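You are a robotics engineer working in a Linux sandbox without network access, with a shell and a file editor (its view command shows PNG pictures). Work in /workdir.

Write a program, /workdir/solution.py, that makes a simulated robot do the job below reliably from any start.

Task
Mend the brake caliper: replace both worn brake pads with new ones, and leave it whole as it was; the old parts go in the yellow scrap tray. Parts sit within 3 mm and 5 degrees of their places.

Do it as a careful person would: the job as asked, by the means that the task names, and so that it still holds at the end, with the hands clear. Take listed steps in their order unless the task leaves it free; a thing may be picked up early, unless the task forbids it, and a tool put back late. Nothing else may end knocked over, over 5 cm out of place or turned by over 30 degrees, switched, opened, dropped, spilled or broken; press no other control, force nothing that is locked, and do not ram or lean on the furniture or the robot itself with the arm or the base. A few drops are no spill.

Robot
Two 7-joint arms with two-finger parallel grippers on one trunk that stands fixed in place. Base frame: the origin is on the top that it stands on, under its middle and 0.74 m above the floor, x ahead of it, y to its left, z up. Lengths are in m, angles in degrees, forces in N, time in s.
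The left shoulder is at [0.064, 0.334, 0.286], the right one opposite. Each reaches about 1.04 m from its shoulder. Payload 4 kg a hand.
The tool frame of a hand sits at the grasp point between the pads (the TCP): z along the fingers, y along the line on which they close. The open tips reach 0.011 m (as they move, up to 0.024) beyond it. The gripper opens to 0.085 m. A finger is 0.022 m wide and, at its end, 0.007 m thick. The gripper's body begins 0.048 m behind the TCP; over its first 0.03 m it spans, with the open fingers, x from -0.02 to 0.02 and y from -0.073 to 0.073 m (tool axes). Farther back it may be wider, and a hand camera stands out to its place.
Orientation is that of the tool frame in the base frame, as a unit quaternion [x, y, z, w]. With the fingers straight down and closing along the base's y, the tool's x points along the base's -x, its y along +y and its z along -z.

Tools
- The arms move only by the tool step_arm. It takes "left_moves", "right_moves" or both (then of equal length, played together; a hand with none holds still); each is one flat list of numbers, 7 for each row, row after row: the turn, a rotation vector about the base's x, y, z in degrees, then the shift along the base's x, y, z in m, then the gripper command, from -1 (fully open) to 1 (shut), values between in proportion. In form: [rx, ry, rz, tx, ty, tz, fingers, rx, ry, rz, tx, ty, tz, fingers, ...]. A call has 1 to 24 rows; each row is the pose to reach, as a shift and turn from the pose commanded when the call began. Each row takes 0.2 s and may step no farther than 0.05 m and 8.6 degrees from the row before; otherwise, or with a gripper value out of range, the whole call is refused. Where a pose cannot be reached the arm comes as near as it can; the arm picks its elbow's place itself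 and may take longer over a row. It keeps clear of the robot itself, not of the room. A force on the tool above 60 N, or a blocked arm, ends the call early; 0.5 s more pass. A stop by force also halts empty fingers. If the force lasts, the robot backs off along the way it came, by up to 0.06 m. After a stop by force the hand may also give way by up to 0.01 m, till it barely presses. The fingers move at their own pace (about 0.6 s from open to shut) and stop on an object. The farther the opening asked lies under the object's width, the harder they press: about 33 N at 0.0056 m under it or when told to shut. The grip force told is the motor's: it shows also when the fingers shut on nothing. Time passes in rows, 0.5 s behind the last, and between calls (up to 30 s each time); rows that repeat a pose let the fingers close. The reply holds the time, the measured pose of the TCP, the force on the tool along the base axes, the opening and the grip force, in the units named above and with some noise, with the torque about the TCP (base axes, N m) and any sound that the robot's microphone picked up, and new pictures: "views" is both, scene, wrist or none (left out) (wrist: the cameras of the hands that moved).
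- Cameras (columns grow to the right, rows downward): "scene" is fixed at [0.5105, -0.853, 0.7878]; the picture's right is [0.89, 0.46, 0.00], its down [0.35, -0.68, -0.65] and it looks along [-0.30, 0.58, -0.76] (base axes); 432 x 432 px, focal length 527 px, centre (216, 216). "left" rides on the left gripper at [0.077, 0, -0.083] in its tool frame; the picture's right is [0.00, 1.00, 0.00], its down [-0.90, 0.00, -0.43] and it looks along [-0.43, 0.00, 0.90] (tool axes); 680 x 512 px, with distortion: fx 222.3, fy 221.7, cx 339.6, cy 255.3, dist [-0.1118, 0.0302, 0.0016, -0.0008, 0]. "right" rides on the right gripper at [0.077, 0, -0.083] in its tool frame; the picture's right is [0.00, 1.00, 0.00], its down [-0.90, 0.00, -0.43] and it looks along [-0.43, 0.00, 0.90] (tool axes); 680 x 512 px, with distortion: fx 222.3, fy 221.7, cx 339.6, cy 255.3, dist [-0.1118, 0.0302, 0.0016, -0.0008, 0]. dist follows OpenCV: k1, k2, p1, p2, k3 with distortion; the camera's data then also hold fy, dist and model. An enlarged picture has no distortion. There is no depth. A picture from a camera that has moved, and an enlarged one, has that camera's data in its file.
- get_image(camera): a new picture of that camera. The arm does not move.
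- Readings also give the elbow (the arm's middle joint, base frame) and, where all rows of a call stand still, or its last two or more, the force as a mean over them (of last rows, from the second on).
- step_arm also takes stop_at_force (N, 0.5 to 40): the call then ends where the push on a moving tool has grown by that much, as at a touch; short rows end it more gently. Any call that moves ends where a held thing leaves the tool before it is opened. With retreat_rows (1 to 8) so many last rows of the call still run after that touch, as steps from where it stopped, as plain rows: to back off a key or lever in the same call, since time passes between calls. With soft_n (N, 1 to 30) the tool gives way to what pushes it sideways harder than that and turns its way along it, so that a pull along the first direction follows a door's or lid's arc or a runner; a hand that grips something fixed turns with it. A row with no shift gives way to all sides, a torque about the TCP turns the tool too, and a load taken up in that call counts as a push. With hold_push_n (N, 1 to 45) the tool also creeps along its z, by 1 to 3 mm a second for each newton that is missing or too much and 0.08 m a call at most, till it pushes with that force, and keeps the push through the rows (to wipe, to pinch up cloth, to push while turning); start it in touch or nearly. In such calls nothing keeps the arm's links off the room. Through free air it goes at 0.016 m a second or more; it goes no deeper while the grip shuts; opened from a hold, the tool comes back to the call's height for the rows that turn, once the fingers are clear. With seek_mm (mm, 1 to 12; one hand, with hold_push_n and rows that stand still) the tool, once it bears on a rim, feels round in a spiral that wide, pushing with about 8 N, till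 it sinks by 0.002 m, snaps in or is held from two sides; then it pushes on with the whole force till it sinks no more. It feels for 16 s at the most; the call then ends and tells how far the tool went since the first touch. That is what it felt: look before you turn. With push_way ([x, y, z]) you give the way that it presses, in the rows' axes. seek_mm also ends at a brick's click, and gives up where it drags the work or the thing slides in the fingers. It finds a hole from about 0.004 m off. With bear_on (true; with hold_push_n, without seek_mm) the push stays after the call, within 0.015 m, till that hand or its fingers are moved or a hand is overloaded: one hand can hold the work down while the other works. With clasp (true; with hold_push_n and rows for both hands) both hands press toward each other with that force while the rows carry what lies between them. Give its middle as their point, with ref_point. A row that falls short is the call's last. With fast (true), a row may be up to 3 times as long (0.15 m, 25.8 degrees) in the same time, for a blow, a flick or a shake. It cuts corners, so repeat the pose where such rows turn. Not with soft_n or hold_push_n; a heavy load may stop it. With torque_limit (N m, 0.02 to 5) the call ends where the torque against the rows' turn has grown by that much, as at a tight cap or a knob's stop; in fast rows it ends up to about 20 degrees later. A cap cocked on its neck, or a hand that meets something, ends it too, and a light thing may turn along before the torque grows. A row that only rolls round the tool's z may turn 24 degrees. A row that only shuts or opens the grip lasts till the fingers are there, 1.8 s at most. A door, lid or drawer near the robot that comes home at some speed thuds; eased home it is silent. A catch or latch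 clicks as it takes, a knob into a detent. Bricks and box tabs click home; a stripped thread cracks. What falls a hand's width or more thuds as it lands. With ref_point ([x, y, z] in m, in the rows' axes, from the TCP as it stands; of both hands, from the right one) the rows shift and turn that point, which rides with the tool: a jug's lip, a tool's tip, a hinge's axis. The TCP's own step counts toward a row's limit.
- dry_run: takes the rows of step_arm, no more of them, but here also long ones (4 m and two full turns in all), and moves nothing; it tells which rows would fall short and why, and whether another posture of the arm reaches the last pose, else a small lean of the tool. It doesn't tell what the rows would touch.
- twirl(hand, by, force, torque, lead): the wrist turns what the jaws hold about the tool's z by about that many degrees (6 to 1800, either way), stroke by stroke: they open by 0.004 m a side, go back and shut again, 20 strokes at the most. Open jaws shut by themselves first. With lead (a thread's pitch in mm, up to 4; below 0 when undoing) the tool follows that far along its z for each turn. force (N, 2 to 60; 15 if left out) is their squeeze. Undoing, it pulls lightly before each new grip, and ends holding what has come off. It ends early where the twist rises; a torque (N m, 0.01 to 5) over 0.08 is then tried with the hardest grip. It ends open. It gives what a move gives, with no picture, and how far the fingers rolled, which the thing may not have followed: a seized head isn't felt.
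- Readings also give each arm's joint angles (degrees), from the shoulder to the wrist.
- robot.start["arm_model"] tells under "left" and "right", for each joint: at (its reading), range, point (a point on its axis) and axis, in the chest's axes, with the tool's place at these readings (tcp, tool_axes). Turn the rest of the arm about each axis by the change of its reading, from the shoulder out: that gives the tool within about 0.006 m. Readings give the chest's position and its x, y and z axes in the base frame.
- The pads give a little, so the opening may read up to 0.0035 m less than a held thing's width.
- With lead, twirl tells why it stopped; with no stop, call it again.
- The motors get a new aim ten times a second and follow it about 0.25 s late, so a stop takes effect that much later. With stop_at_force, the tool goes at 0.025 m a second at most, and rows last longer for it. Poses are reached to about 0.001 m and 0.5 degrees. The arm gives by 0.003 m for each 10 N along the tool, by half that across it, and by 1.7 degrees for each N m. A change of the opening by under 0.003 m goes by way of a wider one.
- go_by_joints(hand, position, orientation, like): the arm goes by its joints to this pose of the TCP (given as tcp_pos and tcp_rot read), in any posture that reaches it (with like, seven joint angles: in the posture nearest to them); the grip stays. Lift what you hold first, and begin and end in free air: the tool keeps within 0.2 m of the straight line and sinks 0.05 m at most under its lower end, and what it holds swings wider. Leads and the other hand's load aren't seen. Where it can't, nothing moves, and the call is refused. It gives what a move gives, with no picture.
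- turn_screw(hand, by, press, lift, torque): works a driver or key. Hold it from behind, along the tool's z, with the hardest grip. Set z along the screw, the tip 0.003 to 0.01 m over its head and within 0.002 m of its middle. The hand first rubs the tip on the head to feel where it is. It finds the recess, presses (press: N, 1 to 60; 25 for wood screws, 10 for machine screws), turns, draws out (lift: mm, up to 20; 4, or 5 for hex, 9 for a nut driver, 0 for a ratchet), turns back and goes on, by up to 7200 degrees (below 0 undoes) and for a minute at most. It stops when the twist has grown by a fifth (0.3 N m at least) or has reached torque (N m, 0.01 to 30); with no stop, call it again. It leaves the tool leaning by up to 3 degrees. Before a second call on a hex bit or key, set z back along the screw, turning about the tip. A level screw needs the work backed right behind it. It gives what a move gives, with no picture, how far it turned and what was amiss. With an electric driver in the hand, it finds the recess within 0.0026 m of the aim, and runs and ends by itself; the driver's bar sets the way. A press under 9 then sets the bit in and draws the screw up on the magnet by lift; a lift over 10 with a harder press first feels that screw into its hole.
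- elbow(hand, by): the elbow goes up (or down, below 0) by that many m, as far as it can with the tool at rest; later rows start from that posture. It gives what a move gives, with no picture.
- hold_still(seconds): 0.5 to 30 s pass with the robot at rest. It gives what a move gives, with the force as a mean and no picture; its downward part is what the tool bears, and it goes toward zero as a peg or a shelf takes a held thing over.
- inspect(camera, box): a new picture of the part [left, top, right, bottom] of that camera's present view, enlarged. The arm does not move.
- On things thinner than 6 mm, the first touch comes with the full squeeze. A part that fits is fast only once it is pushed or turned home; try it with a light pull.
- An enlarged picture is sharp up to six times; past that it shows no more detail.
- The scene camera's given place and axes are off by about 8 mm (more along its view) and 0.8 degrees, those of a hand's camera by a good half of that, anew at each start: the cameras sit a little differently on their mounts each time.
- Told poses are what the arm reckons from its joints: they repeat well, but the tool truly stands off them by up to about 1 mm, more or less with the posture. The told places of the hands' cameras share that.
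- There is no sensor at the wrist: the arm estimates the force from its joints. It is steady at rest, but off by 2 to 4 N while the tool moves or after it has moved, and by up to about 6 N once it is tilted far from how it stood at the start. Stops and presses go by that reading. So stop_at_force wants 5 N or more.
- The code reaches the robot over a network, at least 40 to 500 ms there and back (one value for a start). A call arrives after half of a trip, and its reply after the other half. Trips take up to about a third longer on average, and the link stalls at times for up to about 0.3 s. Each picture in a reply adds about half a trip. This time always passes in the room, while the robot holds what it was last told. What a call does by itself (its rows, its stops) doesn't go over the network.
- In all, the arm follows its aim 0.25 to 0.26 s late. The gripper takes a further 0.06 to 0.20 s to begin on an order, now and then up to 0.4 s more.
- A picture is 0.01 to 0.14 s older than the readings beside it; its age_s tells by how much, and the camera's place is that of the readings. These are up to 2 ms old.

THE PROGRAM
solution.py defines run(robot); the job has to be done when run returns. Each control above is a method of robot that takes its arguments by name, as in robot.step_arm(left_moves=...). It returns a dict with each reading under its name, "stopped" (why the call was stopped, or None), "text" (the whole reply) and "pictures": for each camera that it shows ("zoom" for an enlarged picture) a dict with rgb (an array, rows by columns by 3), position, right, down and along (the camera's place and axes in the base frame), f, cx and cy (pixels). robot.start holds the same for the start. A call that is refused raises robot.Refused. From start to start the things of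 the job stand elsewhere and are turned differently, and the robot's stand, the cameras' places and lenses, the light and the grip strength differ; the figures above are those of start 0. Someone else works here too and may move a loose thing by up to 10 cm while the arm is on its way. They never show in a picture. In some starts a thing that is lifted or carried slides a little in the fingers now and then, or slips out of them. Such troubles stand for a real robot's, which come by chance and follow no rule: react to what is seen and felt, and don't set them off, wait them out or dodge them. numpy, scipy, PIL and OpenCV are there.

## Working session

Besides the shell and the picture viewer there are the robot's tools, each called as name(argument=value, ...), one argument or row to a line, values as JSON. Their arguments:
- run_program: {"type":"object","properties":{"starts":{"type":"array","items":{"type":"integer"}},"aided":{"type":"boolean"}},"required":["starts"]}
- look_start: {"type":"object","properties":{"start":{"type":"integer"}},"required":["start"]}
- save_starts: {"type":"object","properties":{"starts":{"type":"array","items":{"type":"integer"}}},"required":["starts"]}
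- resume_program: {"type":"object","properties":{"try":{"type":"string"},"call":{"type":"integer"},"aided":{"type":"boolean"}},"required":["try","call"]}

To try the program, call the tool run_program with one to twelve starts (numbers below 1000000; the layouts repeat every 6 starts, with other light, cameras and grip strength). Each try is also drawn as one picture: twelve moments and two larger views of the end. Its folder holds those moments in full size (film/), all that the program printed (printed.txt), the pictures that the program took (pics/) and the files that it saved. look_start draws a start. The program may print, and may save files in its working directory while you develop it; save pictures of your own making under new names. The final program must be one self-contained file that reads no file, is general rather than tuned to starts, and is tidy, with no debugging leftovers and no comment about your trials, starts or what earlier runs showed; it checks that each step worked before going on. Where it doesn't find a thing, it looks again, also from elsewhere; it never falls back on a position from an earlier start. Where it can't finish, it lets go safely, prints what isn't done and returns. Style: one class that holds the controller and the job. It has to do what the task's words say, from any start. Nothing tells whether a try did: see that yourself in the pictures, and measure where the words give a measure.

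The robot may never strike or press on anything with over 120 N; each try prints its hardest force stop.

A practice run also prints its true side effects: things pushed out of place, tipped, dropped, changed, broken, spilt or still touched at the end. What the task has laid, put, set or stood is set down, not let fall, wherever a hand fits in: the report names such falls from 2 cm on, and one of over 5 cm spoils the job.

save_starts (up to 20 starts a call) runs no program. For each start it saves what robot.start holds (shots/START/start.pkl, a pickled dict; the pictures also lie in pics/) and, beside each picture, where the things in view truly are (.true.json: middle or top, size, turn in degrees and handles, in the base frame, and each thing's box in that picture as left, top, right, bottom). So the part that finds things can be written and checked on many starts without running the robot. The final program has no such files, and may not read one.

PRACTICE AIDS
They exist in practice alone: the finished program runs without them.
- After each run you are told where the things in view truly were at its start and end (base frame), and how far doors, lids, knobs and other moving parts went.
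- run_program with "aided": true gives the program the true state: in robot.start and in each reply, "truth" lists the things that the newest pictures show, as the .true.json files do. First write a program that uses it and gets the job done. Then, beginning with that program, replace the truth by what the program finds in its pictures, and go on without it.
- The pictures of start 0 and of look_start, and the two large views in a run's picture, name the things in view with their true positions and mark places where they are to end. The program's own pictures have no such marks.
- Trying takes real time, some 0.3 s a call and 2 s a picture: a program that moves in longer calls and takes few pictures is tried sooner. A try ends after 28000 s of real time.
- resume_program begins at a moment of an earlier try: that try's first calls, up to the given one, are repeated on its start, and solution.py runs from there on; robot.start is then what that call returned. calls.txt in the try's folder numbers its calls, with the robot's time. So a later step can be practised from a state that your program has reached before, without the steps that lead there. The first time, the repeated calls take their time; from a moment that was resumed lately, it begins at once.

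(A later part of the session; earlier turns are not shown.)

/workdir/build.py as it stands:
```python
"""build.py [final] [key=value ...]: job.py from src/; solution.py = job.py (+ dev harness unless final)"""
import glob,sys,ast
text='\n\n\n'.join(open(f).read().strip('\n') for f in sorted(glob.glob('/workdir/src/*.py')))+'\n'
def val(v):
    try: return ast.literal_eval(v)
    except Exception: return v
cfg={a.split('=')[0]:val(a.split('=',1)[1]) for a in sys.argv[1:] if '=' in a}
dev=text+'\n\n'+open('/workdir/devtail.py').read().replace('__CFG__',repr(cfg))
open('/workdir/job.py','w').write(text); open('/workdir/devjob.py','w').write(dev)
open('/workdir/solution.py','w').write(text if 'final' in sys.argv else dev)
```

```bash
cd /workdir && sed -n 400,800p src/40_job.py; cat devtail.py
```

```text
    def effort(self, hand, poses):
        """What speaks against each of some poses of a hand; infinite where it cannot or should not take it."""
        reserve = joint_reserve(posture_for(hand.side, poses))
        tilt = np.degrees(np.arccos(np.clip(-poses[..., 2, 2], -1, 1)))
        reach = np.linalg.norm(poses[..., :2, 3] - SHOULDERS[hand.side][:2], axis=-1)
        setbacks = sum((np.abs(poses - pose) < (0.2, 0.2, 0.2, 0.012)).all(axis=(-2, -1)) for pose in self.setbacks)
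        cost = (tilt / 40) ** 2 + 4 / (np.abs(reserve) + 2) + 5 * reach + 6 * self.share_unseen(poses) + setbacks
        own_side = poses[..., 1, 3] * np.sign(SHOULDERS[hand.side][1]) > -0.14  # clear of the other arm
        return np.where((reserve > 0) & (tilt < 80) & (setbacks < 3) & own_side, cost, np.inf)

    def share_unseen(self, poses):
        """How much of a hand, at each of some poses, is in room that has not been seen to be empty."""
        points = np.einsum("...ij,nj->...ni", poses, HAND_OUTLINE)
        tops = self.unseen_below[cell_of(points)]
        return ((tops > 0) & (points[..., 2] < tops + 0.04)).mean(axis=-1)

    def plan_way(self, hand, goal):
        """Poses that lead to a goal or straight over it: up as far as needed, then across by the joints.

        To pass the other arm, the shoulder may turn ahead of the other joints or after them.
        """
        load = self.load_of(hand)
        gap = round(max(hand.gap, hand.opening), 3)
        balls = hand_balls(gap, gap)
        if load:
            carried = np.column_stack([apply(load.place, load.kind.balls[:, :3]), load.kind.balls[:, 3]])
            balls = np.concatenate([balls, carried])
        clearance = gauge(self.obstacles(hand, load))
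        final, best, least = posture_for(hand.side, goal), None, np.inf
        tightest = min(clearance(balls, [hand.place])[0] - MM, 0)
        heights = (0, 0.04, 0.1, 0.2)
        for rise, drop, lead in sorted(product(heights, heights, (0, 0.3, -0.3)), key=lambda each: np.abs(each).sum()):
            ends = np.array([posture_for(hand.side, raised(hand.place, rise), hand.posture),
                             posture_for(hand.side, raised(goal, drop), final)])
            cost = rise + drop + abs(lead)
            if cost < least and (joint_reserve(ends)[[rise > 0, drop > 0]] > 0).all():
                shares = np.linspace([0] * 6, 1, int(np.ptp(ends, axis=0).sum() / 8) + 3)
                shares += lead * np.sin(np.pi * shares) * (1, -1, -1, -1, -1, -1)
                swing = [pose_in(hand.side, posture) for posture in ends[0] + shares * (ends[1] - ends[0])]
                gaps = clearance(balls, swing[1:-1])
                upright = [raised(pose, height / 2) for pose, height in ((hand.place, rise), (goal, drop)) if height]
                cost += (20 * np.maximum(0.025 - gaps, 0).mean() + 10 * max(0.012 - gaps.min(), 0) + (gaps.min() < 0)
                         + self.share_unseen(np.array(swing)).mean())
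                if cost < least and (np.append(gaps, clearance(balls, upright)) > tightest).all():
                    best, least = swing, cost
        return best

    def obstacles(self, hand, *left_out):
        """All (solid, pose) pairs around a hand, with the other arm at its lookout."""
        side = HANDS[hand.side == "left"]
        tool, shoulder = LOOKOUTS[side][:3, 3], SHOULDERS[side]
        elbow, wrist = shoulder + UPPER_ARM * UP, tool + HAND_LENGTH * UP
        robot = TRUNK + [limb(shoulder, elbow, 0.06), limb(elbow, wrist, 0.06), limb(wrist, tool - 0.02 * UP, 0.085)]
        return [(part, LEVEL) for part in robot] + [
            (part, pose_of(thing)) for thing in self.things for part in thing.kind.solids
            if all(thing is not other for other in left_out) and (thing.base or thing).place is not None]

    def load_of(self, hand):
        return next((thing for thing in self.things if thing.base is hand), None)

    # ----------------------------------------------------------------------------------- seeing

    def view(self, hand, picture):
        screens = [(part, hand.place) for part in finger_model(hand.gap)]
        return make_view(picture, hand.gains, hand.place @ hand.mount, screens)

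    def wide_view(self, hand):
        return self.view(hand, self.note(self.robot.get_image(camera=hand.side))["pictures"][hand.side])

    def zoom(self, hand, points, margin):
        """An enlarged view of points and a margin round them."""
        wide = make_view(hand.lens, hand.gains, hand.place @ hand.mount)
        pixels = project(wide, points[:, None] + margin * np.concatenate([np.eye(3), -np.eye(3)]))
        size = np.array(wide.rgb.shape[1::-1])
        low, high = np.clip([pixels.min(axis=0), pixels.max(axis=0)], 0, size)
        half = size / 2 * np.clip(((high - low) / size).max(), 1 / 6, 0.7)
        middle = np.clip((low + high) / 2, half, size - half)
        box = [int(edge) for edge in (*(middle - half), *(middle + half))]
        return self.view(hand, self.robot.inspect(camera=hand.side, box=box)["pictures"]["zoom"])

    def close_up(self, hand, *things):
        corners = [apply(pose_of(thing), corners_of(thing.kind.solids)) for thing in things if thing]
        return self.zoom(hand, np.concatenate(corners), 0.03)

    def calibrate(self, hand):
        """Find a camera's colour balance from the bench and its true mount from the fingers that it sees."""
        hand.gains = colour_gains([hand.lens["rgb"], self.robot.get_image(camera=hand.side)["pictures"][hand.side]["rgb"]])
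        sights = []
        for opening in (0.03, FULL_GAP):
            self.set_fingers(hand, opening)
            view = self.zoom(hand, apply(hand.place, [(0, opening / 2, 0), (0, -opening / 2, 0)]), 0.03)
            view.screens = []
            sights.append((view, finger_model(hand.gap)))
        best = best_first(fit_mount(sights, CAMERA_MOUNT @ shift(*offset))
                          for offset in MM * np.array(list(product((-3, 3), (-3, 3), (-15, -5, 5, 15)))))[0]
        if best.quality < GOOD_FIT:
            raise RuntimeError(f"the {hand.side} camera does not show the fingers as expected")
        hand.mount = best.pose

    def map_bench(self):
        """Note where the bench is bare, and how low the room over it is known to be empty."""
        steps = (np.arange(CELLS) - CELLS // 2) * CELL
        cells = np.stack([*np.meshgrid(steps, steps, indexing="ij"), np.zeros((CELLS, CELLS))], axis=-1)
        for hand in self.hands:
            view = self.wide_view(hand)
            pixels = project(view, cells).reshape(CELLS, CELLS, 2)
            bare = likeness(sample(cv2.blur(view.rgb, (3, 3)), pixels), "green") > 0.5
            bare = ndimage.binary_opening(ndimage.binary_closing(bare & in_picture(view, pixels)))
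            self.bench |= bare
            for height in np.arange(0, 0.3, CELL):
                points = cells[bare] + (view.pose[:3, 3] - cells[bare]) * height / view.pose[2, 3]
                np.minimum.at(self.unseen_below, cell_of(points), height)
        for thing in (self.caliper, self.board, self.tray):
            extent = corners_of(thing.kind.solids).max(axis=0) + 0.02
            self.unseen_below[(np.abs(apply(invert(thing.place), cells)) < extent).all(axis=-1)] = 0
        self.unseen_below[(self.unseen_below >= 0.3) & (np.abs(cells[..., 1]) > 0.38)] = np.inf  # perhaps a wall
        self.unseen_below = ndimage.maximum_filter(ndimage.minimum_filter(self.unseen_below, 2), 7)

    def refine(self, view, thing):
        """Correct a thing's place from a view. Tells whether the view shows it there."""
        if thing.kind is PIN:
            return self.refine_pin(view, thing)
        solids, others = thing.kind.solids, self.obstacles(self.active, thing)
        base, pivot = pose_of(thing.base), shift(*middle_of(solids))

        def fit(places, spread, reach):
            return best_first(fit_pose(view, solids, base @ place, spread, reach, others, pivot) for place in places)[0]

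        if thing.grip:
            tips = shift(z=finger_reach(thing.grip.width) - 0.005)
            pivot, spread = invert(thing.place) @ tips, (0.003, 0.0005, 0.003, 1.5, 8, 1.5)
            best = fit([thing.place], spread, 0.006)
            if best.quality < SURE_FIT:
                slid = [tips @ shift(z=slide) @ turn("y", angle) @ invert(pivot)
                        for slide, angle in product((0, 0.008), range(-60, 61, 15))]
                best = best_first([best, fit(slid, spread, 0.01)])[0]
        elif not thing.kind.grips:
            pivot = shift(z=corners_of(solids)[:, 2].max())
            level = shift(*thing.place[:2, 3]) @ turn("z", np.degrees(np.arctan2(*thing.place[1::-1, 0])))
            best = fit([level], (0.005, 0.005, 0.002, 0.15, 0.15, 2), 0.008)
        elif thing.seat is not None:
            best = fit([thing.seat], (0.0007, 0.0007, 0.002, 1.5, 1, 1), 0.003)
        else:
            best = settled(view, solids, fit([thing.place], (0.005, 0.005, 0.005, 4, 4, 4), 0.008), others)
        if best.quality > GOOD_FIT:
            thing.place = invert(base) @ best.pose
        return best.quality > GOOD_FIT

    def refine_pin(self, view, pin):
        """Correct how a pin stands in its bore. Tells whether the view shows how far it is drawn.

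        Only a view from the side does, and less exactly than the hand has measured it in sliding the pin.
        """
        base, length, others = pose_of(self.caliper), standing_out(pin), self.obstacles(self.active, pin)
        eye = apply(invert(pose_of(pin)), view.pose[:3, 3])
        from_side = abs(eye[1]) < 0.45 * np.linalg.norm(eye)
        best = best_first(fit_pose(view, PIN.solids, base @ drawn_out(pin.seat, out), (0.0003, 0.002, 0.0001, 0.2, 0, 3),
                                   0.004, others, shift(y=0.008 + out))
                          for out in [length, *np.arange(0, 0.05 * from_side, 0.006)])[0]
        place = invert(base) @ best.pose
        surplus = pin.seat[1, 3] - place[1, 3] - length
        if from_side and abs(surplus) > 0.002:
            if best.quality > SURE_FIT:
                pin.place = place
            return best.quality > SURE_FIT
        if best.quality > GOOD_FIT:
            pin.place = place @ shift(y=surplus)
        return from_side and best.quality > GOOD_FIT

    def confirm(self, view, thing):
        """Go on only if a view shows a thing. A pin may be hidden by the caliper, which then tells where it is."""
        thing.in_doubt = not self.refine(view, thing)
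        if thing.in_doubt and thing.kind is not PIN:
            raise InterruptedError(f"the {thing.kind.name} is not seen where it should be")

    def track(self, hand, thing):
        """Measure a part from close by, and with it what it is seated in."""
        if thing.seat is None:
            view = self.close_up(hand, thing)
        else:
            view = self.close_up(hand, *(other for other in self.things if other.base is thing.base))
            self.confirm(view, thing.base)
        self.confirm(view, thing)

    def doubt_around(self, thing):
        """Have a thing looked for anew, and the loose things around it as well."""
        for other in self.things:
            if other is thing or other.base is None and is_near(other.place, pose_of(thing), 0.2, 360):
                other.in_doubt = True

    def locate(self, thing):
        """Find a thing, from one viewpoint after another."""
        def shows(hand):
            if thing.seat is not None:
                self.refine(self.close_up(hand, thing.base), thing.base)
            return thing.place is not None and self.refine(self.close_up(hand, thing), thing)

        found = any(shows(hand) or self.spot(hand, thing) and shows(hand) for hand in self.viewpoints(thing))
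        thing.in_doubt = False
        if not found:
            raise RuntimeError(f"the {thing.kind.name} is nowhere to be seen")

    def viewpoints(self, thing):
        """Hands in one viewpoint after another: round where a thing was, at the lookouts, and between those."""
        if thing.place is not None:
            yield from islice(self.circle(centre_of(thing), 0.2 + radius_of(thing.kind.solids)), 5)
        for (ahead, inward, roll), hand in product(((0, 0, 0), (0.12, 0.1, 0), (0.04, 0.18, 60)), self.hands):
            side = np.sign(SHOULDERS[hand.side][1])
            self.activate(hand)
            if self.travel(hand, shift(ahead, -side * inward) @ LOOKOUTS[hand.side] @ turn("z", side * roll)):
                yield hand

    def circle(self, point, length):
        """Hands whose cameras look at a point over a length, each time from a new direction."""
        slants = [LEVEL, *all_round([turn("y", slant) for slant in (15, 30, 45)], 45)]
        behind = shift(*(-CAMERA_MOUNT[:3, 3] - length * UP))
        aims = np.array([shift(*point) @ slant @ roll @ behind
                         for slant, roll in product(slants, all_round([turn("x", 180)], 30))])
        costs = np.array([self.effort(hand, aims) + 2 * (hand is not self.active)
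                          + np.abs(posture_for(hand.side, aims) - hand.posture).max(axis=1) / 100 for hand in self.hands])
        costs[:, self.share_unseen(aims) > 0] = np.inf
        gauges, used = [gauge(self.obstacles(hand, self.load_of(hand))) for hand in self.hands], []
        for h, a in cheapest_first(costs):
            if (all(aims[a, :3, 2] @ direction < 0.9 for direction in used)
                    and gauges[h](hand_balls(FULL_GAP, 0), [aims[a]]) > 0.015):
                self.activate(self.hands[h])
                used.append(aims[a, :3, 2])
                if self.travel(self.hands[h], aims[a]):
                    self.note(self.robot.hold_still(seconds=0.5))
                    yield self.hands[h]

    def spot(self, hand, thing):
        """Search a hand camera's present view for a thing. Tells whether it is found."""
        if thing.kind is PIN:
            return False
        riders = [other for other in self.things if other.base is thing]
        solids = thing.kind.solids + [solid(part.colour, apply(rider.place, part.corners) / MM)
                                      for rider in riders for part in rider.kind.solids]
        others, rests = self.obstacles(hand, thing, *riders), list(chain(*thing.kind.rests))
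        wide, leads = self.wide_view(hand), []
        for pixel, level in blobs(wide, thing.kind.colour, others):
            level *= bool(thing.kind.grips)
            point = on_level(wide, pixel, level + (0.01 if thing.kind.grips else middle_of(solids)[2]))[0]
            quality = match_templates(wide, solids, all_round(rests, 15), point, level, others)[0].quality
            away = 0 if thing.place is None else np.linalg.norm((point - centre_of(thing))[:2])
            leads.append(Record(point=point, level=level, quality=quality - 2 * away))
        for lead in best_first(leads)[:3]:
            view = self.zoom(hand, lead.point[None], radius_of(solids) + 0.03)
< truncated lines 249-254 >
...rs):
        """Try a thing that stands on the bench at a lead. Tells whether it is there."""
        matches = match_templates(view, solids, all_round([LEVEL], 15), lead.point, 0, others)[:3]
        fits = [fit_pose(view, solids, match.pose @ turn("z", yaw), (0.02, 0.02, 0.003, 0.5, 0.5, 10), 0.02, others, LEVEL)
                for match, yaw in product(matches, (0, 180))]
        best = max(fits, key=lambda fit: fit.quality * colour_match(view, solids, fit.pose, others) ** 1.5)
        if best.quality > GOOD_FIT:
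            thing.place = best.pose
        return best.quality > GOOD_FIT

    def recognise_part(self, view, thing, lead, solids, others):
        """Try a part at a lead, in a seat or in any attitude at all. Tells whether it is there."""
        pivot = shift(*middle_of(solids))
        seats = [(site.base, option.rest) for site in self.seat_sites(thing) for option in site.options
                 if not option.cost and is_near(pose_of(site.base) @ option.rest @ pivot, shift(*lead.point), 0.06, 360)]
        attitudes = all_round([*LEANING, *chain(*thing.kind.rests)], 15)
        starts = [match.pose for match in match_templates(view, solids, attitudes, lead.point, lead.level, others)[:12]]
        fits = [fit_pose(view, solids, start, [0.015] * 3 + [20] * 3, 0.012, others, pivot) for start in starts]
        starts = [fit.pose for fit in best_first(fits)[:4]] + [pose_of(base) @ seat for base, seat in seats]
        best = best_first(fit_pose(view, solids, start, [0.005] * 3 + [5] * 3, 0.005, others, pivot) for start in starts)[0]
        pose = open_side_known(view, best.pose) if thing is self.cover else best.pose
        if pose is None or best.quality < GOOD_FIT:
            return False
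        for base, seat in seats:
            if is_near(pose, pose_of(base) @ seat, 0.005, 5):
                rebase(thing, base, pose, seat)
                return self.refine(view, base)
        twins = [other for other in self.things if other.kind is thing.kind and other is not thing]
        if best.quality < SURE_FIT or any(is_near(pose, pose_of(twin), 0.008, 15) for twin in twins):
            return False
        rebase(thing, None, pose)
        rebase(thing, self.tray if self.is_in_tray(thing) else None, pose)
        return True

    # ----------------------------------------------------------------------------------- moving

    def note(self, reply):
        """Take over the readings of a reply."""
        for hand in self.hands:
            if f"{hand.side}_tcp_pos" in reply:
                hand.place = shift(*reply[f"{hand.side}_tcp_pos"])
                hand.place[:3, :3] = Rotation.from_quat(reply[f"{hand.side}_tcp_rot"]).as_matrix()
                hand.gap = reply[f"{hand.side}_finger_gap"]
                hand.joints = np.array(reply[f"{hand.side}_joint angles"])
                hand.posture = JOINT_SIGNS[hand.side] * [hand.joints[0] - hand.joints[2], hand.joints[1], *hand.joints[3:]]
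        heard = str(reply.get("heard"))
        if "snap" in heard or "pop" in heard:
            self.cover_is_fast = heard.rfind("snap") > heard.rfind("pop")
        return reply

    def move(self, hand, poses, stride=0.04, rest=0, **options):
        """Lead the tool through poses and let it rest for some rows. Tells whether nothing stopped it."""
        steps, load = in_steps([hand.place, *poses], stride) + [poses[-1]] * rest, self.load_of(hand)
        for first in range(0, len(steps), 22):
            if not is_near(hand.place, steps[first], *LONGEST_ROW):
                return False
            rows = []
            for pose in steps[first:first + 22]:
                offset, rotation = difference(hand.place, pose)
                rows += [*rotation.tolist(), *offset.tolist(), 1 - 2 * hand.opening / FULL_GAP]
            reply = self.note(self.robot.step_arm(**{f"{hand.side}_moves": rows}, **options))
            if load and hand.gap < EMPTY_GAP:
                self.lose(hand, load)
            if reply["stopped"]:
                return False
        return True

    def lose(self, hand, load):
        """Give up a load that the fingers have lost. Its fall may have shifted other things."""
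        rebase(load, None, resting(load.kind.solids, load.kind.rests[0][0], *centre_of(load)[:2]))
        self.doubt_around(load)
        self.set_fingers(hand, 0.03)
        raise InterruptedError(f"the {load.kind.name} keeps slipping out of the fingers")

    def push(self, hand, goal, force, stride, rest=0):
        """Move slowly toward a pose until it is reached or something resists with the force."""
        return self.move(hand, [goal], stride, rest, stop_at_force=force)

    def set_fingers(self, hand, opening):
        hand.opening = opening
        self.move(hand, [hand.place])

    def go(self, hand, goal):
        """Go to a pose on a clear way, feeling for things on the last of the way down. Tells whether it got there."""
        way = None if is_near(hand.place, goal, 0.004, 2) else self.plan_way(hand, goal)
        if way:
            rise, drop = way[0][2, 3] - hand.place[2, 3], way[-1][2, 3] - goal[2, 3]
            stretches = [way[:1]] * int(rise > 0.02) + [way[1:]] + [[raised(goal, 0.04)]] * int(drop > 0.06)
            if all(self.move(hand, stretch) for stretch in stretches) and drop > 0.02:
                if not self.push(hand, goal, 15, 0.005):
                    self.move(hand, way[-1:])
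        return is_near(hand.place, goal, 0.004, 2)

    def travel(self, hand, goal):
        """Go to a pose, by way of the lookout if the direct way fails or winds the arm up."""
        if self.go(hand, goal) and abs(hand.joints[0]) < 145:
            return True
        self.park(hand)
        return self.go(hand, goal)

    def activate(self, hand):
        """Clear the bench for a hand: only one is away from its lookout at a time."""
        if hand is not self.active:
            self.park(self.active)
            self.active = hand

    def park(self, hand):
        """Bring an arm to its lookout, and unwind its joints there."""
        lookout = LOOKOUTS[hand.side]
        if not self.go(hand, lookout):
            self.push(hand, raised(hand.place, 0.1), 15, 0.005)
            if not self.go(hand, lookout):
                raise RuntimeError(f"the {hand.side} arm does not get to its lookout")
        joints = np.insert(posture_for(hand.side, lookout) * JOINT_SIGNS[hand.side], 2, 0)
        if np.abs(hand.joints - joints).max() > 45:
            self.note(self.robot.go_by_joints(hand=hand.side, position=lookout[:3, 3].tolist(), like=joints.tolist(),
                                              orientation=Rotation.from_matrix(lookout[:3, :3]).as_quat().tolist()))


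def run(robot):
    CaliperJob(robot).run()
# ======================================================================= development harness
import pickle as _pk, time as _tm, os as _os, traceback as _tb, gzip as _gz
np.set_printoptions(precision=1, suppress=True, linewidth=250)
_CFG = __CFG__
_LOG = None; _DEPTH = [0]; _N = [0]; _TRUTH = {}
def _six(T): return np.r_[T[:3, 3] * 1000, Rotation.from_matrix(T[:3, :3]).as_rotvec(degrees=True)]
def _log(*a): print('  ' * _DEPTH[0], *a, file=_LOG, flush=True)
class _Proxy:
    def __init__(s, r): s._r = r; s.start = r.start; s.Refused = r.Refused
    def __getattr__(s, name):
        f = getattr(s._r, name)
        def call(**kw):
            try: r = f(**kw)
            except s.Refused as e: _log('REFUSED', name, e); raise
            _N[0] += 1
            if r.get('time_s', 0) > _CFG.get('limit', 900): _log('!! time limit'); raise SystemExit
            if 'truth' in r: _TRUTH['last'] = r['truth']
            if name in ('inspect', 'get_image'):
                if _CFG.get('truth') and 'truth' in r:
                    _log(f'#{_N[0]} truth', [(t['name'].split()[0], *np.round(np.array(t['centre'])*1000).astype(int).tolist(), t['yaw'], t['tilt']) for t in r['truth'] if 'centre' in t and any(k in t['name'] for k in _CFG['truth'])])
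                return r
            h = kw.get('hand') or ('left' if 'left_moves' in kw else 'right')
            if name == 'dry_run': _log(f'#{_N[0]} dry', r['text'][:200]); return r
            ex = {k: v for k, v in r.items() if not k.startswith(('left_', 'right_', 'chest')) and k not in ('text', 'pictures', 'truth', 'time_s', 'stopped') and 'joints allow' not in k and not k.startswith(('stopped in','stops so'))}
            o = {k: v for k, v in kw.items() if not k.endswith('_moves') and k != 'hand'}
            _log(f"#{_N[0]} {name[:5]}{len(kw.get(h + '_moves', [])) // 7} {h[0]} t={r['time_s']} p={np.array(r[h + '_tcp_pos']) * 1000} F={r[h + '_wrist_force']} gap={r[h + '_finger_gap'] * 1000:.1f} q={[round(a) for a in r[h + '_joint angles']]}".replace(', ', ' '),
                 *[f'{k}={v}' for k, v in o.items()], (r['stopped'] or '')[:90], ex or '')
            return r
        return call
def _name(x):
    if isinstance(x, Record): return x.kind.name if hasattr(x, 'kind') else getattr(x, 'side', '')
    return ''
def _wrap(n):
    f = getattr(CaliperJob, n)
    def g(self, *a, **k):
        if n == 'route' and _CFG.get('routing'): return f(self, *a, **k)
        _log(n, *[_name(x) for x in a]); _DEPTH[0] += 1; t = _tm.process_time()
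        if n == 'route': _CFG['routing'] = True
        try: r = f(self, *a, **k)
        except (InterruptedError, RuntimeError) as e:
            if not hasattr(e, 'told'): e.told = True; _log('!!', type(e).__name__, e)
            raise
        finally: _DEPTH[0] -= 1; _CFG['routing'] = False
        t = _tm.process_time() - t
        if n == 'route' and r: _log('->', r.hand.side, f'w={r.grip.width*1e3:.0f} cost={r.grip.cost:.1f}', 'held' if a[1] is None else f'z={((a[1] @ r.grip.pose)[:3, 2] * 100).round()}', 'to', _name(r.site.base) or 'bench', (r.option.place[:3, 3] * 1e3).round(), 'up', (r.option.place[2, :3] * 100).round(), 'z', ((pose_of(r.site.base) @ r.option.place @ r.grip.pose)[:3, 2] * 100).round(), f'cpu {t:.0f}')
        elif n == 'route': _log('-> NO ROUTE', f'cpu {t:.0f}')
        elif n == 'plan_stroke': _log('->', r[0].side, (r[1].pose[:3, 3] * 1e3).round(), 'z', (r[1].pose[:3, 2] * 100).round(), f'cost={r[1].cost:.1f}', r[2], f'cpu {t:.0f}')
        elif n == 'spot' and not r or n in ('insert', 'lay') and not r: _log('->', n, r, f'cpu {t:.0f}')
        return r
    setattr(CaliperJob, n, g)
def _overlay(view, items, fn):
    im = np.clip(view.rgb[..., ::-1] ** 0.8 * 255, 0, 255).astype(np.uint8).copy()
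    for solids, pose, others in items:
        pts, px, n, col = visible_edges(view, solids, invert(view.pose) @ pose, others)
        if len(pts) < 1: continue
        off, w = find_edges(view, px, n, col, 4, 1)
        for p, o, k in zip(px, off, w):
            cv2.circle(im, tuple((p * 16).round().astype(int).tolist()), 16, (0, 255, 0) if k > 0.03 and abs(o) < 1.5 else (255, 0, 255), -1, cv2.LINE_AA, 4)
    cv2.imwrite(fn, im)
def _install():
    for n in 'route plan_stroke grasp lift put_down locate spot insert lay slide_pin bring'.split(): _wrap(n)
    g = globals(); fits = []
    fp, cm, rf, sp = fit_pose, colour_match, CaliperJob.refine, CaliperJob.spot
    def fit(view, solids, pose, spread, reach, others, pivot):
        r = fp(view, solids, pose, spread, reach, others, pivot); fits.append(Record(pose=r.pose, quality=r.quality, solids=solids, others=others, view=view, cm=g['_CM'])); return r
    def col(*a): g['_CM'] = cm(*a); return g['_CM']
    def refine(self, view, thing, *a, **k):
        before = pose_of(thing); n = len(fits); r = rf(self, view, thing, *a, **k); b = best_first(fits[n:])[0]
        _log(f"#{_N[0]} refine {thing.kind.name} {'ok' if r else 'FAIL'} q={b.quality:.2f} cm={b.cm:.2f} q0={fits[n].quality:.2f} d={_six(invert(before) @ b.pose)} place={_six(thing.place)}")
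        _overlay(view, [(b.solids, b.pose, b.others)], f"o/{_N[0]:03d}_{thing.kind.name.split()[0]}.jpg"); del fits[n:]; return r
    def spot(self, hand, thing, *a, **k):
        fits.clear(); t = _tm.process_time(); r = sp(self, hand, thing, *a, **k)
        if fits:
            b = best_first(fits)[0]
            _log(f'#{_N[0]}', 'found' if r else 'best', thing.kind.name, f'q={b.quality:.2f}', (apply(b.pose, middle_of(thing.kind.solids)) * 1e3).round(), 'up', (b.pose[2, :3] * 100).round(), _name(thing.base), f'cpu {_tm.process_time() - t:.0f}', 'TRUE', _true(thing.kind.name.split()[0]))
            _overlay(b.view, [(b.solids, pose_of(thing) if r else b.pose, b.others)], f"o/{_N[0]:03d}_found_{thing.kind.name.split()[0]}.jpg")
        return r
    vw = CaliperJob.view
    def view(self, hand, picture):
        state = {k: v for k, v in vars(self).items() if k != 'robot'}
        _save(f'v/{_N[0]:03d}.pkl', dict(state=state, step=_CFG.get('step'), side=hand.side, pic=picture, truth=_TRUTH.get('last'))); return vw(self, hand, picture)
    g['fit_pose'], g['colour_match'], CaliperJob.refine, CaliperJob.spot, CaliperJob.view = fit, col, refine, spot, view
def _true(key, truth=None):
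    return ' '.join(f"({' '.join(str(round(x * 1e3)) for x in t['centre'])} y{t['yaw']:.0f} t{t['tilt']})" for t in truth or _TRUTH.get('last') or [] if 'centre' in t and key in t['name'] and 'leaflet' not in t['name'])
_KINDS = ['CALIPER', 'BOARD', 'TRAY', 'COVER', 'PIN', 'WORN_PAD', 'NEW_PAD']
def _save(fn, obj):
    ids = {id(globals()[k]): k for k in _KINDS}
    for h in obj['state']['hands']: ids[id(h.lens['rgb'])] = 'RGB'
    class P(_pk.Pickler):
        def persistent_id(s, o): return ids.get(id(o))
    with _gz.open(fn, 'wb', 1) as f: P(f).dump(obj)
def _load(fn):
    class U(_pk.Unpickler):
        def persistent_load(s, k): return np.zeros((512, 680, 3), np.uint8) if k == 'RGB' else globals()[k]
    return U(_gz.open(fn) if open(fn, 'rb').read(1) == b'\x1f' else open(fn, 'rb')).load()
def run(robot):
    global _LOG
    _LOG = open('log.txt', 'w')
    for d in 'ovc': _os.makedirs(d, exist_ok=True)
    _install(); proxy = _Proxy(robot); first = 0
    if 'resume' not in _CFG: job = CaliperJob(proxy)
    else:
        c = _load(_CFG['resume']); job = CaliperJob.__new__(CaliperJob); vars(job).update(c['state']); job.robot = proxy
        first, _N[0] = c.get('step', _CFG.get('first')), c.get('calls') or int(_CFG['resume'][-7:-4]); job.note(proxy.hold_still(seconds=0.5))
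    def staged(i, label, f):
        def g(*a):
            _save(f'c/{i}.pkl', dict(state={k: v for k, v in vars(job).items() if k != 'robot'}, step=i, calls=_N[0]))
            _log(f'=== STEP {i} after call {_N[0]}: {label}')
            if i == _CFG.get('until'): raise SystemExit
            _CFG['step'] = i; f(*a)
        return g
    steps = [(l, staged(i, l, f)) for i, (l, f) in enumerate(job.steps())][first:]
    CaliperJob.steps = lambda self: steps
    if _CFG.get('hook'): exec(open(_CFG['hook']).read(), globals()); hook(job)
    try: job.run()
    except SystemExit: pass
    except Exception: _log(_tb.format_exc()); print(_tb.format_exc()[-600:])
```

```bash
cd /workdir && python3 build.py final && python3 -c "import ast;ast.parse(open('solution.py').read())" && tail -3 solution.py && cp -r src tmp/src_v3 && df -h . | tail -1
```

```text
def run(robot):
    CaliperJob(robot).run()
/dev/vda        252G  5.8G   76G   8% /
```

run_program(
  starts=[32,33,34,35,36,37,38,39,40,41,42,43],
)

```text
start 32: the program ran to its end; ended at 445 s after 246 calls; force stops 0; side effects: none; picture: runs/028_start32/film.png
truly, at the start (base frame, m): brake caliper middle [0.207, 0.28, 0.056], turned -66.0 degrees; new brake pad middle [0.12, 0.556, 0.039], turned -90.0 degrees; new brake pad middle [0.21, 0.555, 0.039], turned -90.0 degrees; pad pin middle [0.188, 0.295, 0.098], turned -66.0 degrees; pad pin middle [0.205, 0.257, 0.098], turned -66.0 degrees; dust cover middle [0.207, 0.28, 0.116], turned -66.0 degrees; yellow scrap tray top [0.185, 0.01, 0.004], turned -110.0 degrees; brake caliper leaflet middle [0.472, 0.195, 0.133], turned -103.0 degrees; yellow scrap tray middle [0.185, 0.01, 0.02], turned -110.0 degrees; brake pad board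 middle [0.173, 0.556, 0.016], turned -90.0 degrees
truly, at the end (base frame, m): brake caliper middle [0.207, 0.28, 0.056], turned -66.0 degrees; new brake pad middle [0.213, 0.282, 0.09], turned -66.0 degrees; new brake pad middle [0.201, 0.278, 0.09], turned 114.0 degrees; pad pin middle [0.188, 0.295, 0.098], turned -66.0 degrees; pad pin middle [0.205, 0.257, 0.098], turned -66.0 degrees; dust cover middle [0.207, 0.28, 0.116], turned -66.0 degrees; worn brake pad middle [0.15, 0.025, 0.007], turned 100.0 degrees; worn brake pad middle [0.224, -0.003, 0.007], turned -50.0 degrees; yellow scrap tray top [0.185, 0.01, 0.004], turned -110.0 degrees; brake caliper leaflet middle [0.472, 0.195, 0.133], turned -103.0 degrees

start 33: the program ran to its end; ended at 504 s after 237 calls; force stops 0; side effects: none; picture: runs/028_start33/film.png
truly, at the start (base frame, m): brake caliper middle [0.32, 0.211, 0.056], turned 169.0 degrees; new brake pad middle [0.559, 0.261, 0.039], turned -171.0 degrees; new brake pad middle [0.572, 0.172, 0.039], turned -171.0 degrees; pad pin middle [0.344, 0.218, 0.098], turned 169.0 degrees; pad pin middle [0.302, 0.226, 0.098], turned 169.0 degrees; dust cover middle [0.32, 0.211, 0.116], turned 169.0 degrees; yellow scrap tray top [0.064, 0.166, 0.004], turned 178.0 degrees; brake caliper leaflet middle [0.319, -0.088, 0.133], turned 174.0 degrees; brake pad board middle [0.567, 0.209, 0.016], turned -171.0 degrees
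truly, at the end (base frame, m): brake caliper middle [0.32, 0.211, 0.056], turned 169.0 degrees; new brake pad middle [0.322, 0.217, 0.09], turned -11.0 degrees; new brake pad middle [0.319, 0.205, 0.09], turned 169.0 degrees; pad pin middle [0.343, 0.218, 0.098], turned 169.0 degrees; pad pin middle [0.302, 0.226, 0.098], turned 169.0 degrees; dust cover middle [0.32, 0.211, 0.116], turned 169.0 degrees; worn brake pad middle [0.069, 0.203, 0.007], turned -123.0 degrees; worn brake pad middle [0.063, 0.125, 0.007], turned -93.0 degrees; yellow scrap tray top [0.063, 0.166, 0.004], turned 178.0 degrees; brake caliper leaflet middle [0.319, -0.088, 0.133], turned 174.0 degrees

start 34: the program ran to its end; ended at 377 s after 229 calls; force stops 0; side effects: none; picture: runs/028_start34/film.png
truly, at the start (base frame, m): brake caliper middle [0.208, -0.311, 0.056], turned 83.0 degrees; new brake pad middle [0.26, -0.584, 0.039], turned 87.0 degrees; new brake pad middle [0.17, -0.579, 0.039], turned 87.0 degrees; pad pin middle [0.216, -0.333, 0.098], turned 83.0 degrees; pad pin middle [0.221, -0.291, 0.098], turned 83.0 degrees; dust cover middle [0.208, -0.311, 0.116], turned 83.0 degrees; yellow scrap tray top [0.206, -0.013, 0.004], turned 84.0 degrees; brake pad board middle [0.207, -0.581, 0.016], turned 87.0 degrees
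truly, at the end (base frame, m): brake caliper middle [0.208, -0.311, 0.056], turned 83.0 degrees; new brake pad middle [0.202, -0.31, 0.09], turned 83.0 degrees; new brake pad middle [0.214, -0.311, 0.09], turned -97.0 degrees; pad pin middle [0.216, -0.333, 0.098], turned 84.0 degrees; pad pin middle [0.221, -0.291, 0.098], turned 83.0 degrees; dust cover middle [0.208, -0.311, 0.116], turned 83.0 degrees; worn brake pad middle [0.167, -0.01, 0.007], turned -126.0 degrees; worn brake pad middle [0.243, -0.014, 0.007], turned -126.0 degrees; yellow scrap tray top [0.206, -0.013, 0.004], turned 84.0 degrees

start 35: the program ran to its end; ended at 521 s after 310 calls; force stops 0; side effects: none; picture: runs/028_start35/film.png
truly, at the start (base frame, m): brake caliper middle [0.204, 0.25, 0.056], turned -98.0 degrees; new brake pad middle [0.111, 0.536, 0.039], turned -86.0 degrees; new brake pad middle [0.201, 0.542, 0.039], turned -86.0 degrees; pad pin middle [0.196, 0.273, 0.098], turned -98.0 degrees; pad pin middle [0.19, 0.231, 0.098], turned -98.0 degrees; dust cover middle [0.204, 0.25, 0.116], turned -98.0 degrees; yellow scrap tray top [0.195, -0.015, 0.004], turned -88.0 degrees; brake caliper leaflet middle [0.462, 0.219, 0.133], turned -87.0 degrees; yellow scrap tray middle [0.195, -0.015, 0.02], turned -88.0 degrees; brake pad board middle [0.164, 0.539, 0.016], turned -86.0 degrees
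truly, at the end (base frame, m): brake caliper middle [0.204, 0.25, 0.056], turned -98.0 degrees; new brake pad middle [0.21, 0.249, 0.09], turned -98.0 degrees; new brake pad middle [0.197, 0.251, 0.09], turned 82.0 degrees; pad pin middle [0.196, 0.273, 0.098], turned -99.0 degrees; pad pin middle [0.19, 0.231, 0.098], turned -99.0 degrees; dust cover middle [0.204, 0.25, 0.116], turned -99.0 degrees; worn brake pad middle [0.157, -0.015, 0.007], turned 121.0 degrees; worn brake pad middle [0.234, -0.014, 0.007], turned 121.0 degrees; yellow scrap tray top [0.195, -0.015, 0.004], turned -88.0 degrees; brake caliper leaflet middle [0.462, 0.219, 0.133], turned -87.0 degrees

start 36: the program ran to its end; ended at 414 s after 229 calls; force stops 0; side effects: none; picture: runs/028_start36/film.png
truly, at the start (base frame, m): brake caliper middle [0.228, -0.302, 0.056], turned 95.0 degrees; new brake pad middle [0.249, -0.606, 0.039], turned 80.0 degrees; new brake pad middle [0.16, -0.592, 0.039], turned 80.0 degrees; pad pin middle [0.241, -0.322, 0.098], turned 95.0 degrees; pad pin middle [0.237, -0.28, 0.098], turned 95.0 degrees; dust cover middle [0.228, -0.302, 0.116], turned 95.0 degrees; yellow scrap tray top [0.233, -0.022, 0.004], turned 57.0 degrees; yellow scrap tray middle [0.233, -0.022, 0.02], turned 57.0 degrees; brake pad board middle [0.197, -0.598, 0.016], turned 80.0 degrees
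truly, at the end (base frame, m): brake caliper middle [0.228, -0.302, 0.056], turned 95.0 degrees; new brake pad middle [0.222, -0.302, 0.09], turned 96.0 degrees; new brake pad middle [0.235, -0.301, 0.09], turned -85.0 degrees; pad pin middle [0.241, -0.321, 0.098], turned 95.0 degrees; pad pin middle [0.237, -0.28, 0.098], turned 95.0 degrees; dust cover middle [0.228, -0.302, 0.116], turned 95.0 degrees; worn brake pad middle [0.264, -0.043, 0.007], turned 57.0 degrees; worn brake pad middle [0.201, -0.003, 0.007], turned 57.0 degrees; yellow scrap tray top [0.233, -0.022, 0.004], turned 57.0 degrees

start 37: the program ran to its end; ended at 466 s after 291 calls; force stops 0; side effects: none; picture: runs/028_start37/film.png
truly, at the start (base frame, m): brake caliper middle [0.201, 0.264, 0.056], turned -98.0 degrees; new brake pad middle [0.114, 0.557, 0.039], turned -103.0 degrees; new brake pad middle [0.201, 0.537, 0.039], turned -103.0 degrees; pad pin middle [0.193, 0.286, 0.098], turned -98.0 degrees; pad pin middle [0.187, 0.245, 0.098], turned -98.0 degrees; dust cover middle [0.201, 0.264, 0.116], turned -98.0 degrees; yellow scrap tray top [0.232, 0.002, 0.004], turned -119.0 degrees; brake caliper leaflet middle [0.483, 0.207, 0.133], turned -89.0 degrees; brake pad board middle [0.165, 0.545, 0.016], turned -103.0 degrees; yellow scrap tray middle [0.232, 0.002, 0.02], turned -119.0 degrees; teal t-shirt middle [0.515, 0.892, 0.038], its own corners (two of the hem, then the upper outer ends) [[0.387, 0.941, 0.006], [0.457, 0.784, 0.006], [0.534, 0.811, 0.018], [0.478, 0.945, 0.005]], the middle of its top edge [0.558, 0.81, 0.008], 13% lying open; washing basket middle [0.393, 0.884, 0.043], turned -90.0 degrees; teal t-shirt middle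 [0.263, 0.882, 0.04], its own corners (two of the hem, then the upper outer ends) [[0.328, 0.902, 0.006], [0.316, 0.912, 0.006], [0.348, 0.877, 0.005], [0.299, 0.997, 0.044]], the middle of its top edge [0.215, 0.914, 0.08], 12% lying open
truly, at the end (base frame, m): brake caliper middle [0.201, 0.264, 0.056], turned -98.0 degrees; new brake pad middle [0.207, 0.262, 0.09], turned -98.0 degrees; new brake pad middle [0.194, 0.264, 0.09], turned 82.0 degrees; pad pin middle [0.193, 0.286, 0.098], turned -98.0 degrees; pad pin middle [0.187, 0.244, 0.098], turned -98.0 degrees; dust cover middle [0.201, 0.264, 0.116], turned -98.0 degrees; worn brake pad middle [0.199, 0.022, 0.007], turned 90.0 degrees; worn brake pad middle [0.265, -0.018, 0.007], turned 120.0 degrees; yellow scrap tray top [0.232, 0.002, 0.004], turned -119.0 degrees; brake caliper leaflet middle [0.483, 0.207, 0.133], turned -89.0 degrees

start 38: the program ran to its end; ended at 464 s after 278 calls; force stops 0; side effects: none; picture: runs/028_start38/film.png
truly, at the start (base frame, m): brake caliper middle [0.207, 0.28, 0.056], turned -66.0 degrees; new brake pad middle [0.12, 0.556, 0.039], turned -90.0 degrees; new brake pad middle [0.21, 0.555, 0.039], turned -90.0 degrees; pad pin middle [0.188, 0.295, 0.098], turned -66.0 degrees; pad pin middle [0.205, 0.257, 0.098], turned -66.0 degrees; dust cover middle [0.207, 0.28, 0.116], turned -66.0 degrees; yellow scrap tray top [0.185, 0.01, 0.004], turned -110.0 degrees; brake caliper leaflet middle [0.472, 0.195, 0.133], turned -103.0 degrees; yellow scrap tray middle [0.185, 0.01, 0.02], turned -110.0 degrees
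truly, at the end (base frame, m): brake caliper middle [0.207, 0.28, 0.056], turned -66.0 degrees; new brake pad middle [0.212, 0.283, 0.09], turned -66.0 degrees; new brake pad middle [0.201, 0.278, 0.09], turned 114.0 degrees; pad pin middle [0.188, 0.295, 0.098], turned -65.0 degrees; pad pin middle [0.205, 0.256, 0.098], turned -66.0 degrees; dust cover middle [0.207, 0.28, 0.116], turned -66.0 degrees; worn brake pad middle [0.15, 0.024, 0.007], turned 101.0 degrees; worn brake pad middle [0.222, -0.004, 0.007], turned 130.0 degrees; yellow scrap tray top [0.185, 0.01, 0.004], turned -110.0 degrees; brake caliper leaflet middle [0.48, 0.198, 0.133], turned -105.0 degrees

start 39: the program ran to its end; ended at 385 s after 220 calls; force stops 0; side effects: none; picture: runs/028_start39/film.png
truly, at the start (base frame, m): brake caliper middle [0.32, 0.211, 0.056], turned 169.0 degrees; new brake pad middle [0.559, 0.261, 0.039], turned -171.0 degrees; new brake pad middle [0.572, 0.172, 0.039], turned -171.0 degrees; pad pin middle [0.344, 0.218, 0.098], turned 169.0 degrees; pad pin middle [0.302, 0.226, 0.098], turned 169.0 degrees; dust cover middle [0.32, 0.211, 0.116], turned 169.0 degrees; yellow scrap tray top [0.064, 0.166, 0.004], turned 178.0 degrees; brake caliper leaflet middle [0.319, -0.088, 0.133], turned 174.0 degrees; brake pad board middle [0.567, 0.209, 0.016], turned -171.0 degrees
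truly, at the end (base frame, m): brake caliper middle [0.32, 0.211, 0.056], turned 169.0 degrees; new brake pad middle [0.322, 0.218, 0.09], turned -11.0 degrees; new brake pad middle [0.32, 0.205, 0.09], turned 169.0 degrees; pad pin middle [0.343, 0.218, 0.098], turned 169.0 degrees; pad pin middle [0.302, 0.226, 0.098], turned 169.0 degrees; dust cover middle [0.32, 0.211, 0.116], turned 169.0 degrees; worn brake pad middle [0.067, 0.204, 0.007], turned -123.0 degrees; worn brake pad middle [0.066, 0.125, 0.007], turned -94.0 degrees; yellow scrap tray top [0.063, 0.166, 0.004], turned 178.0 degrees; brake caliper leaflet middle [0.319, -0.088, 0.133], turned 174.0 degrees

start 40: the program ran to its end; ended at 458 s after 233 calls; force stops 0; side effects: none; picture: runs/028_start40/film.png
truly, at the start (base frame, m): brake caliper middle [0.208, -0.311, 0.056], turned 83.0 degrees; new brake pad middle [0.26, -0.584, 0.039], turned 87.0 degrees; new brake pad middle [0.17, -0.579, 0.039], turned 87.0 degrees; pad pin middle [0.216, -0.333, 0.098], turned 83.0 degrees; pad pin middle [0.221, -0.291, 0.098], turned 83.0 degrees; dust cover middle [0.208, -0.311, 0.116], turned 83.0 degrees; yellow scrap tray top [0.206, -0.013, 0.004], turned 84.0 degrees; brake pad board middle [0.207, -0.581, 0.016], turned 87.0 degrees; yellow scrap tray middle [0.206, -0.013, 0.02], turned 84.0 degrees
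truly, at the end (base frame, m): brake caliper middle [0.208, -0.311, 0.056], turned 83.0 degrees; new brake pad middle [0.201, -0.31, 0.09], turned 83.0 degrees; new brake pad middle [0.214, -0.312, 0.09], turned -97.0 degrees; pad pin middle [0.216, -0.333, 0.098], turned 84.0 degrees; pad pin middle [0.221, -0.291, 0.098], turned 83.0 degrees; dust cover middle [0.208, -0.311, 0.116], turned 83.0 degrees; worn brake pad middle [0.169, -0.008, 0.007], turned -96.0 degrees; worn brake pad middle [0.244, -0.014, 0.007], turned -126.0 degrees; yellow scrap tray top [0.206, -0.013, 0.004], turned 84.0 degrees

start 41: the program ran to its end; ended at 465 s after 279 calls; force stops 0; side effects: none; picture: runs/028_start41/film.png
truly, at the start (base frame, m): brake caliper middle [0.204, 0.25, 0.056], turned -98.0 degrees; new brake pad middle [0.111, 0.536, 0.039], turned -86.0 degrees; new brake pad middle [0.201, 0.542, 0.039], turned -86.0 degrees; pad pin middle [0.196, 0.273, 0.098], turned -98.0 degrees; pad pin middle [0.19, 0.231, 0.098], turned -98.0 degrees; dust cover middle [0.204, 0.25, 0.116], turned -98.0 degrees; yellow scrap tray top [0.195, -0.015, 0.004], turned -88.0 degrees; brake caliper leaflet middle [0.462, 0.219, 0.133], turned -87.0 degrees; yellow scrap tray middle [0.195, -0.015, 0.02], turned -88.0 degrees; brake pad board middle [0.164, 0.539, 0.016], turned -86.0 degrees
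truly, at the end (base frame, m): brake caliper middle [0.204, 0.25, 0.056], turned -98.0 degrees; new brake pad middle [0.21, 0.249, 0.09], turned -98.0 degrees; new brake pad middle [0.197, 0.251, 0.09], turned 82.0 degrees; pad pin middle [0.196, 0.272, 0.098], turned -98.0 degrees; dust cover middle [0.204, 0.25, 0.116], turned -98.0 degrees; worn brake pad middle [0.158, -0.016, 0.007], turned 121.0 degrees; worn brake pad middle [0.234, -0.015, 0.007], turned 122.0 degrees; yellow scrap tray top [0.195, -0.015, 0.004], turned -88.0 degrees; brake caliper leaflet middle [0.462, 0.219, 0.133], turned -87.0 degrees

start 42: the program ran to its end; ended at 415 s after 228 calls; force stops 0; side effects: none; picture: runs/028_start42/film.png
truly, at the start (base frame, m): brake caliper middle [0.228, -0.302, 0.056], turned 95.0 degrees; new brake pad middle [0.249, -0.607, 0.039], turned 80.0 degrees; new brake pad middle [0.16, -0.592, 0.039], turned 80.0 degrees; pad pin middle [0.241, -0.322, 0.098], turned 95.0 degrees; pad pin middle [0.237, -0.28, 0.098], turned 95.0 degrees; dust cover middle [0.228, -0.302, 0.116], turned 95.0 degrees; yellow scrap tray top [0.233, -0.022, 0.004], turned 57.0 degrees; yellow scrap tray middle [0.233, -0.022, 0.02], turned 57.0 degrees
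truly, at the end (base frame, m): brake caliper middle [0.228, -0.302, 0.056], turned 95.0 degrees; new brake pad middle [0.222, -0.302, 0.09], turned 95.0 degrees; new brake pad middle [0.234, -0.301, 0.09], turned -85.0 degrees; pad pin middle [0.241, -0.322, 0.098], turned 95.0 degrees; pad pin middle [0.237, -0.28, 0.098], turned 95.0 degrees; dust cover middle [0.228, -0.302, 0.116], turned 95.0 degrees; worn brake pad middle [0.265, -0.043, 0.007], turned 57.0 degrees; worn brake pad middle [0.201, -0.001, 0.007], turned 57.0 degrees; yellow scrap tray top [0.233, -0.023, 0.004], turned 57.0 degrees

start 43: the program ran to its end; ended at 570 s after 320 calls; force stops 0; side effects: none; picture: runs/028_start43/film.png
truly, at the start (base frame, m): brake caliper middle [0.201, 0.264, 0.056], turned -98.0 degrees; new brake pad middle [0.114, 0.557, 0.039], turned -103.0 degrees; new brake pad middle [0.201, 0.537, 0.039], turned -103.0 degrees; pad pin middle [0.193, 0.286, 0.098], turned -98.0 degrees; pad pin middle [0.187, 0.245, 0.098], turned -98.0 degrees; dust cover middle [0.201, 0.264, 0.116], turned -98.0 degrees; yellow scrap tray top [0.232, 0.002, 0.004], turned -119.0 degrees; brake caliper leaflet middle [0.483, 0.207, 0.133], turned -89.0 degrees; yellow scrap tray middle [0.232, 0.002, 0.02], turned -119.0 degrees
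truly, at the end (base frame, m): brake caliper middle [0.201, 0.264, 0.056], turned -98.0 degrees; new brake pad middle [0.207, 0.263, 0.09], turned -98.0 degrees; new brake pad middle [0.194, 0.264, 0.09], turned 82.0 degrees; pad pin middle [0.193, 0.286, 0.098], turned -98.0 degrees; pad pin middle [0.187, 0.245, 0.098], turned -98.0 degrees; dust cover middle [0.201, 0.264, 0.116], turned -98.0 degrees; worn brake pad middle [0.2, 0.025, 0.007], turned 120.0 degrees; worn brake pad middle [0.266, -0.019, 0.007], turned 122.0 degrees; yellow scrap tray top [0.232, 0.002, 0.004], turned -119.0 degrees; brake caliper leaflet middle [0.483, 0.207, 0.133], turned -89.0 degrees
```

```bash
cd /workdir && for i in 32 33 34 35 36 37 38 39 40 41 42 43; do echo "$i: $(cat runs/028_start$i/printed.txt | head -5)"; done; ls runs/028_start41 runs/028_start41/film; ls runs/028_start41/pics | tail -20; head -20 runs/028_start41/calls.txt
```

```text
32: 
33: 
34: 
35: 
36: 
37: 
38: 
39: 
40: 
41: 
42: 
43: 
runs/028_start41:
calls.txt
film
film.png
pics
printed.txt
solution.py

runs/028_start41/film:
00_0s.png
01_25s.png
02_53s.png
03_76s.png
04_100s.png
05_127s.png
06_157s.png
07_201s.png
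08_255s.png
09_321s.png
10_396s.png
11_465s.png
289_zoom.json
289_zoom.png
291_zoom.json
291_zoom.png
296_zoom.json
296_zoom.png
299_zoom.json
299_zoom.png
301_zoom.json
301_zoom.png
304_zoom.json
304_zoom.png
311_zoom.json
311_zoom.png
314_zoom.json
314_zoom.png
317_zoom.json
317_zoom.png
320_zoom.json
320_zoom.png
1 5.0 s step_arm
2 6.4 s step_arm
3 11.5 s step_arm
4 12.7 s step_arm
5 16.6 s go_by_joints
6 16.7 s get_image
7 17.9 s step_arm
8 18.0 s inspect
9 19.3 s step_arm
10 19.4 s inspect
11 24.9 s get_image
12 26.2 s step_arm
13 26.3 s inspect
14 27.8 s step_arm
15 27.9 s inspect
16 33.2 s get_image
17 38.6 s inspect
18 43.0 s inspect
19 43.6 s get_image
20 45.0 s inspect
```

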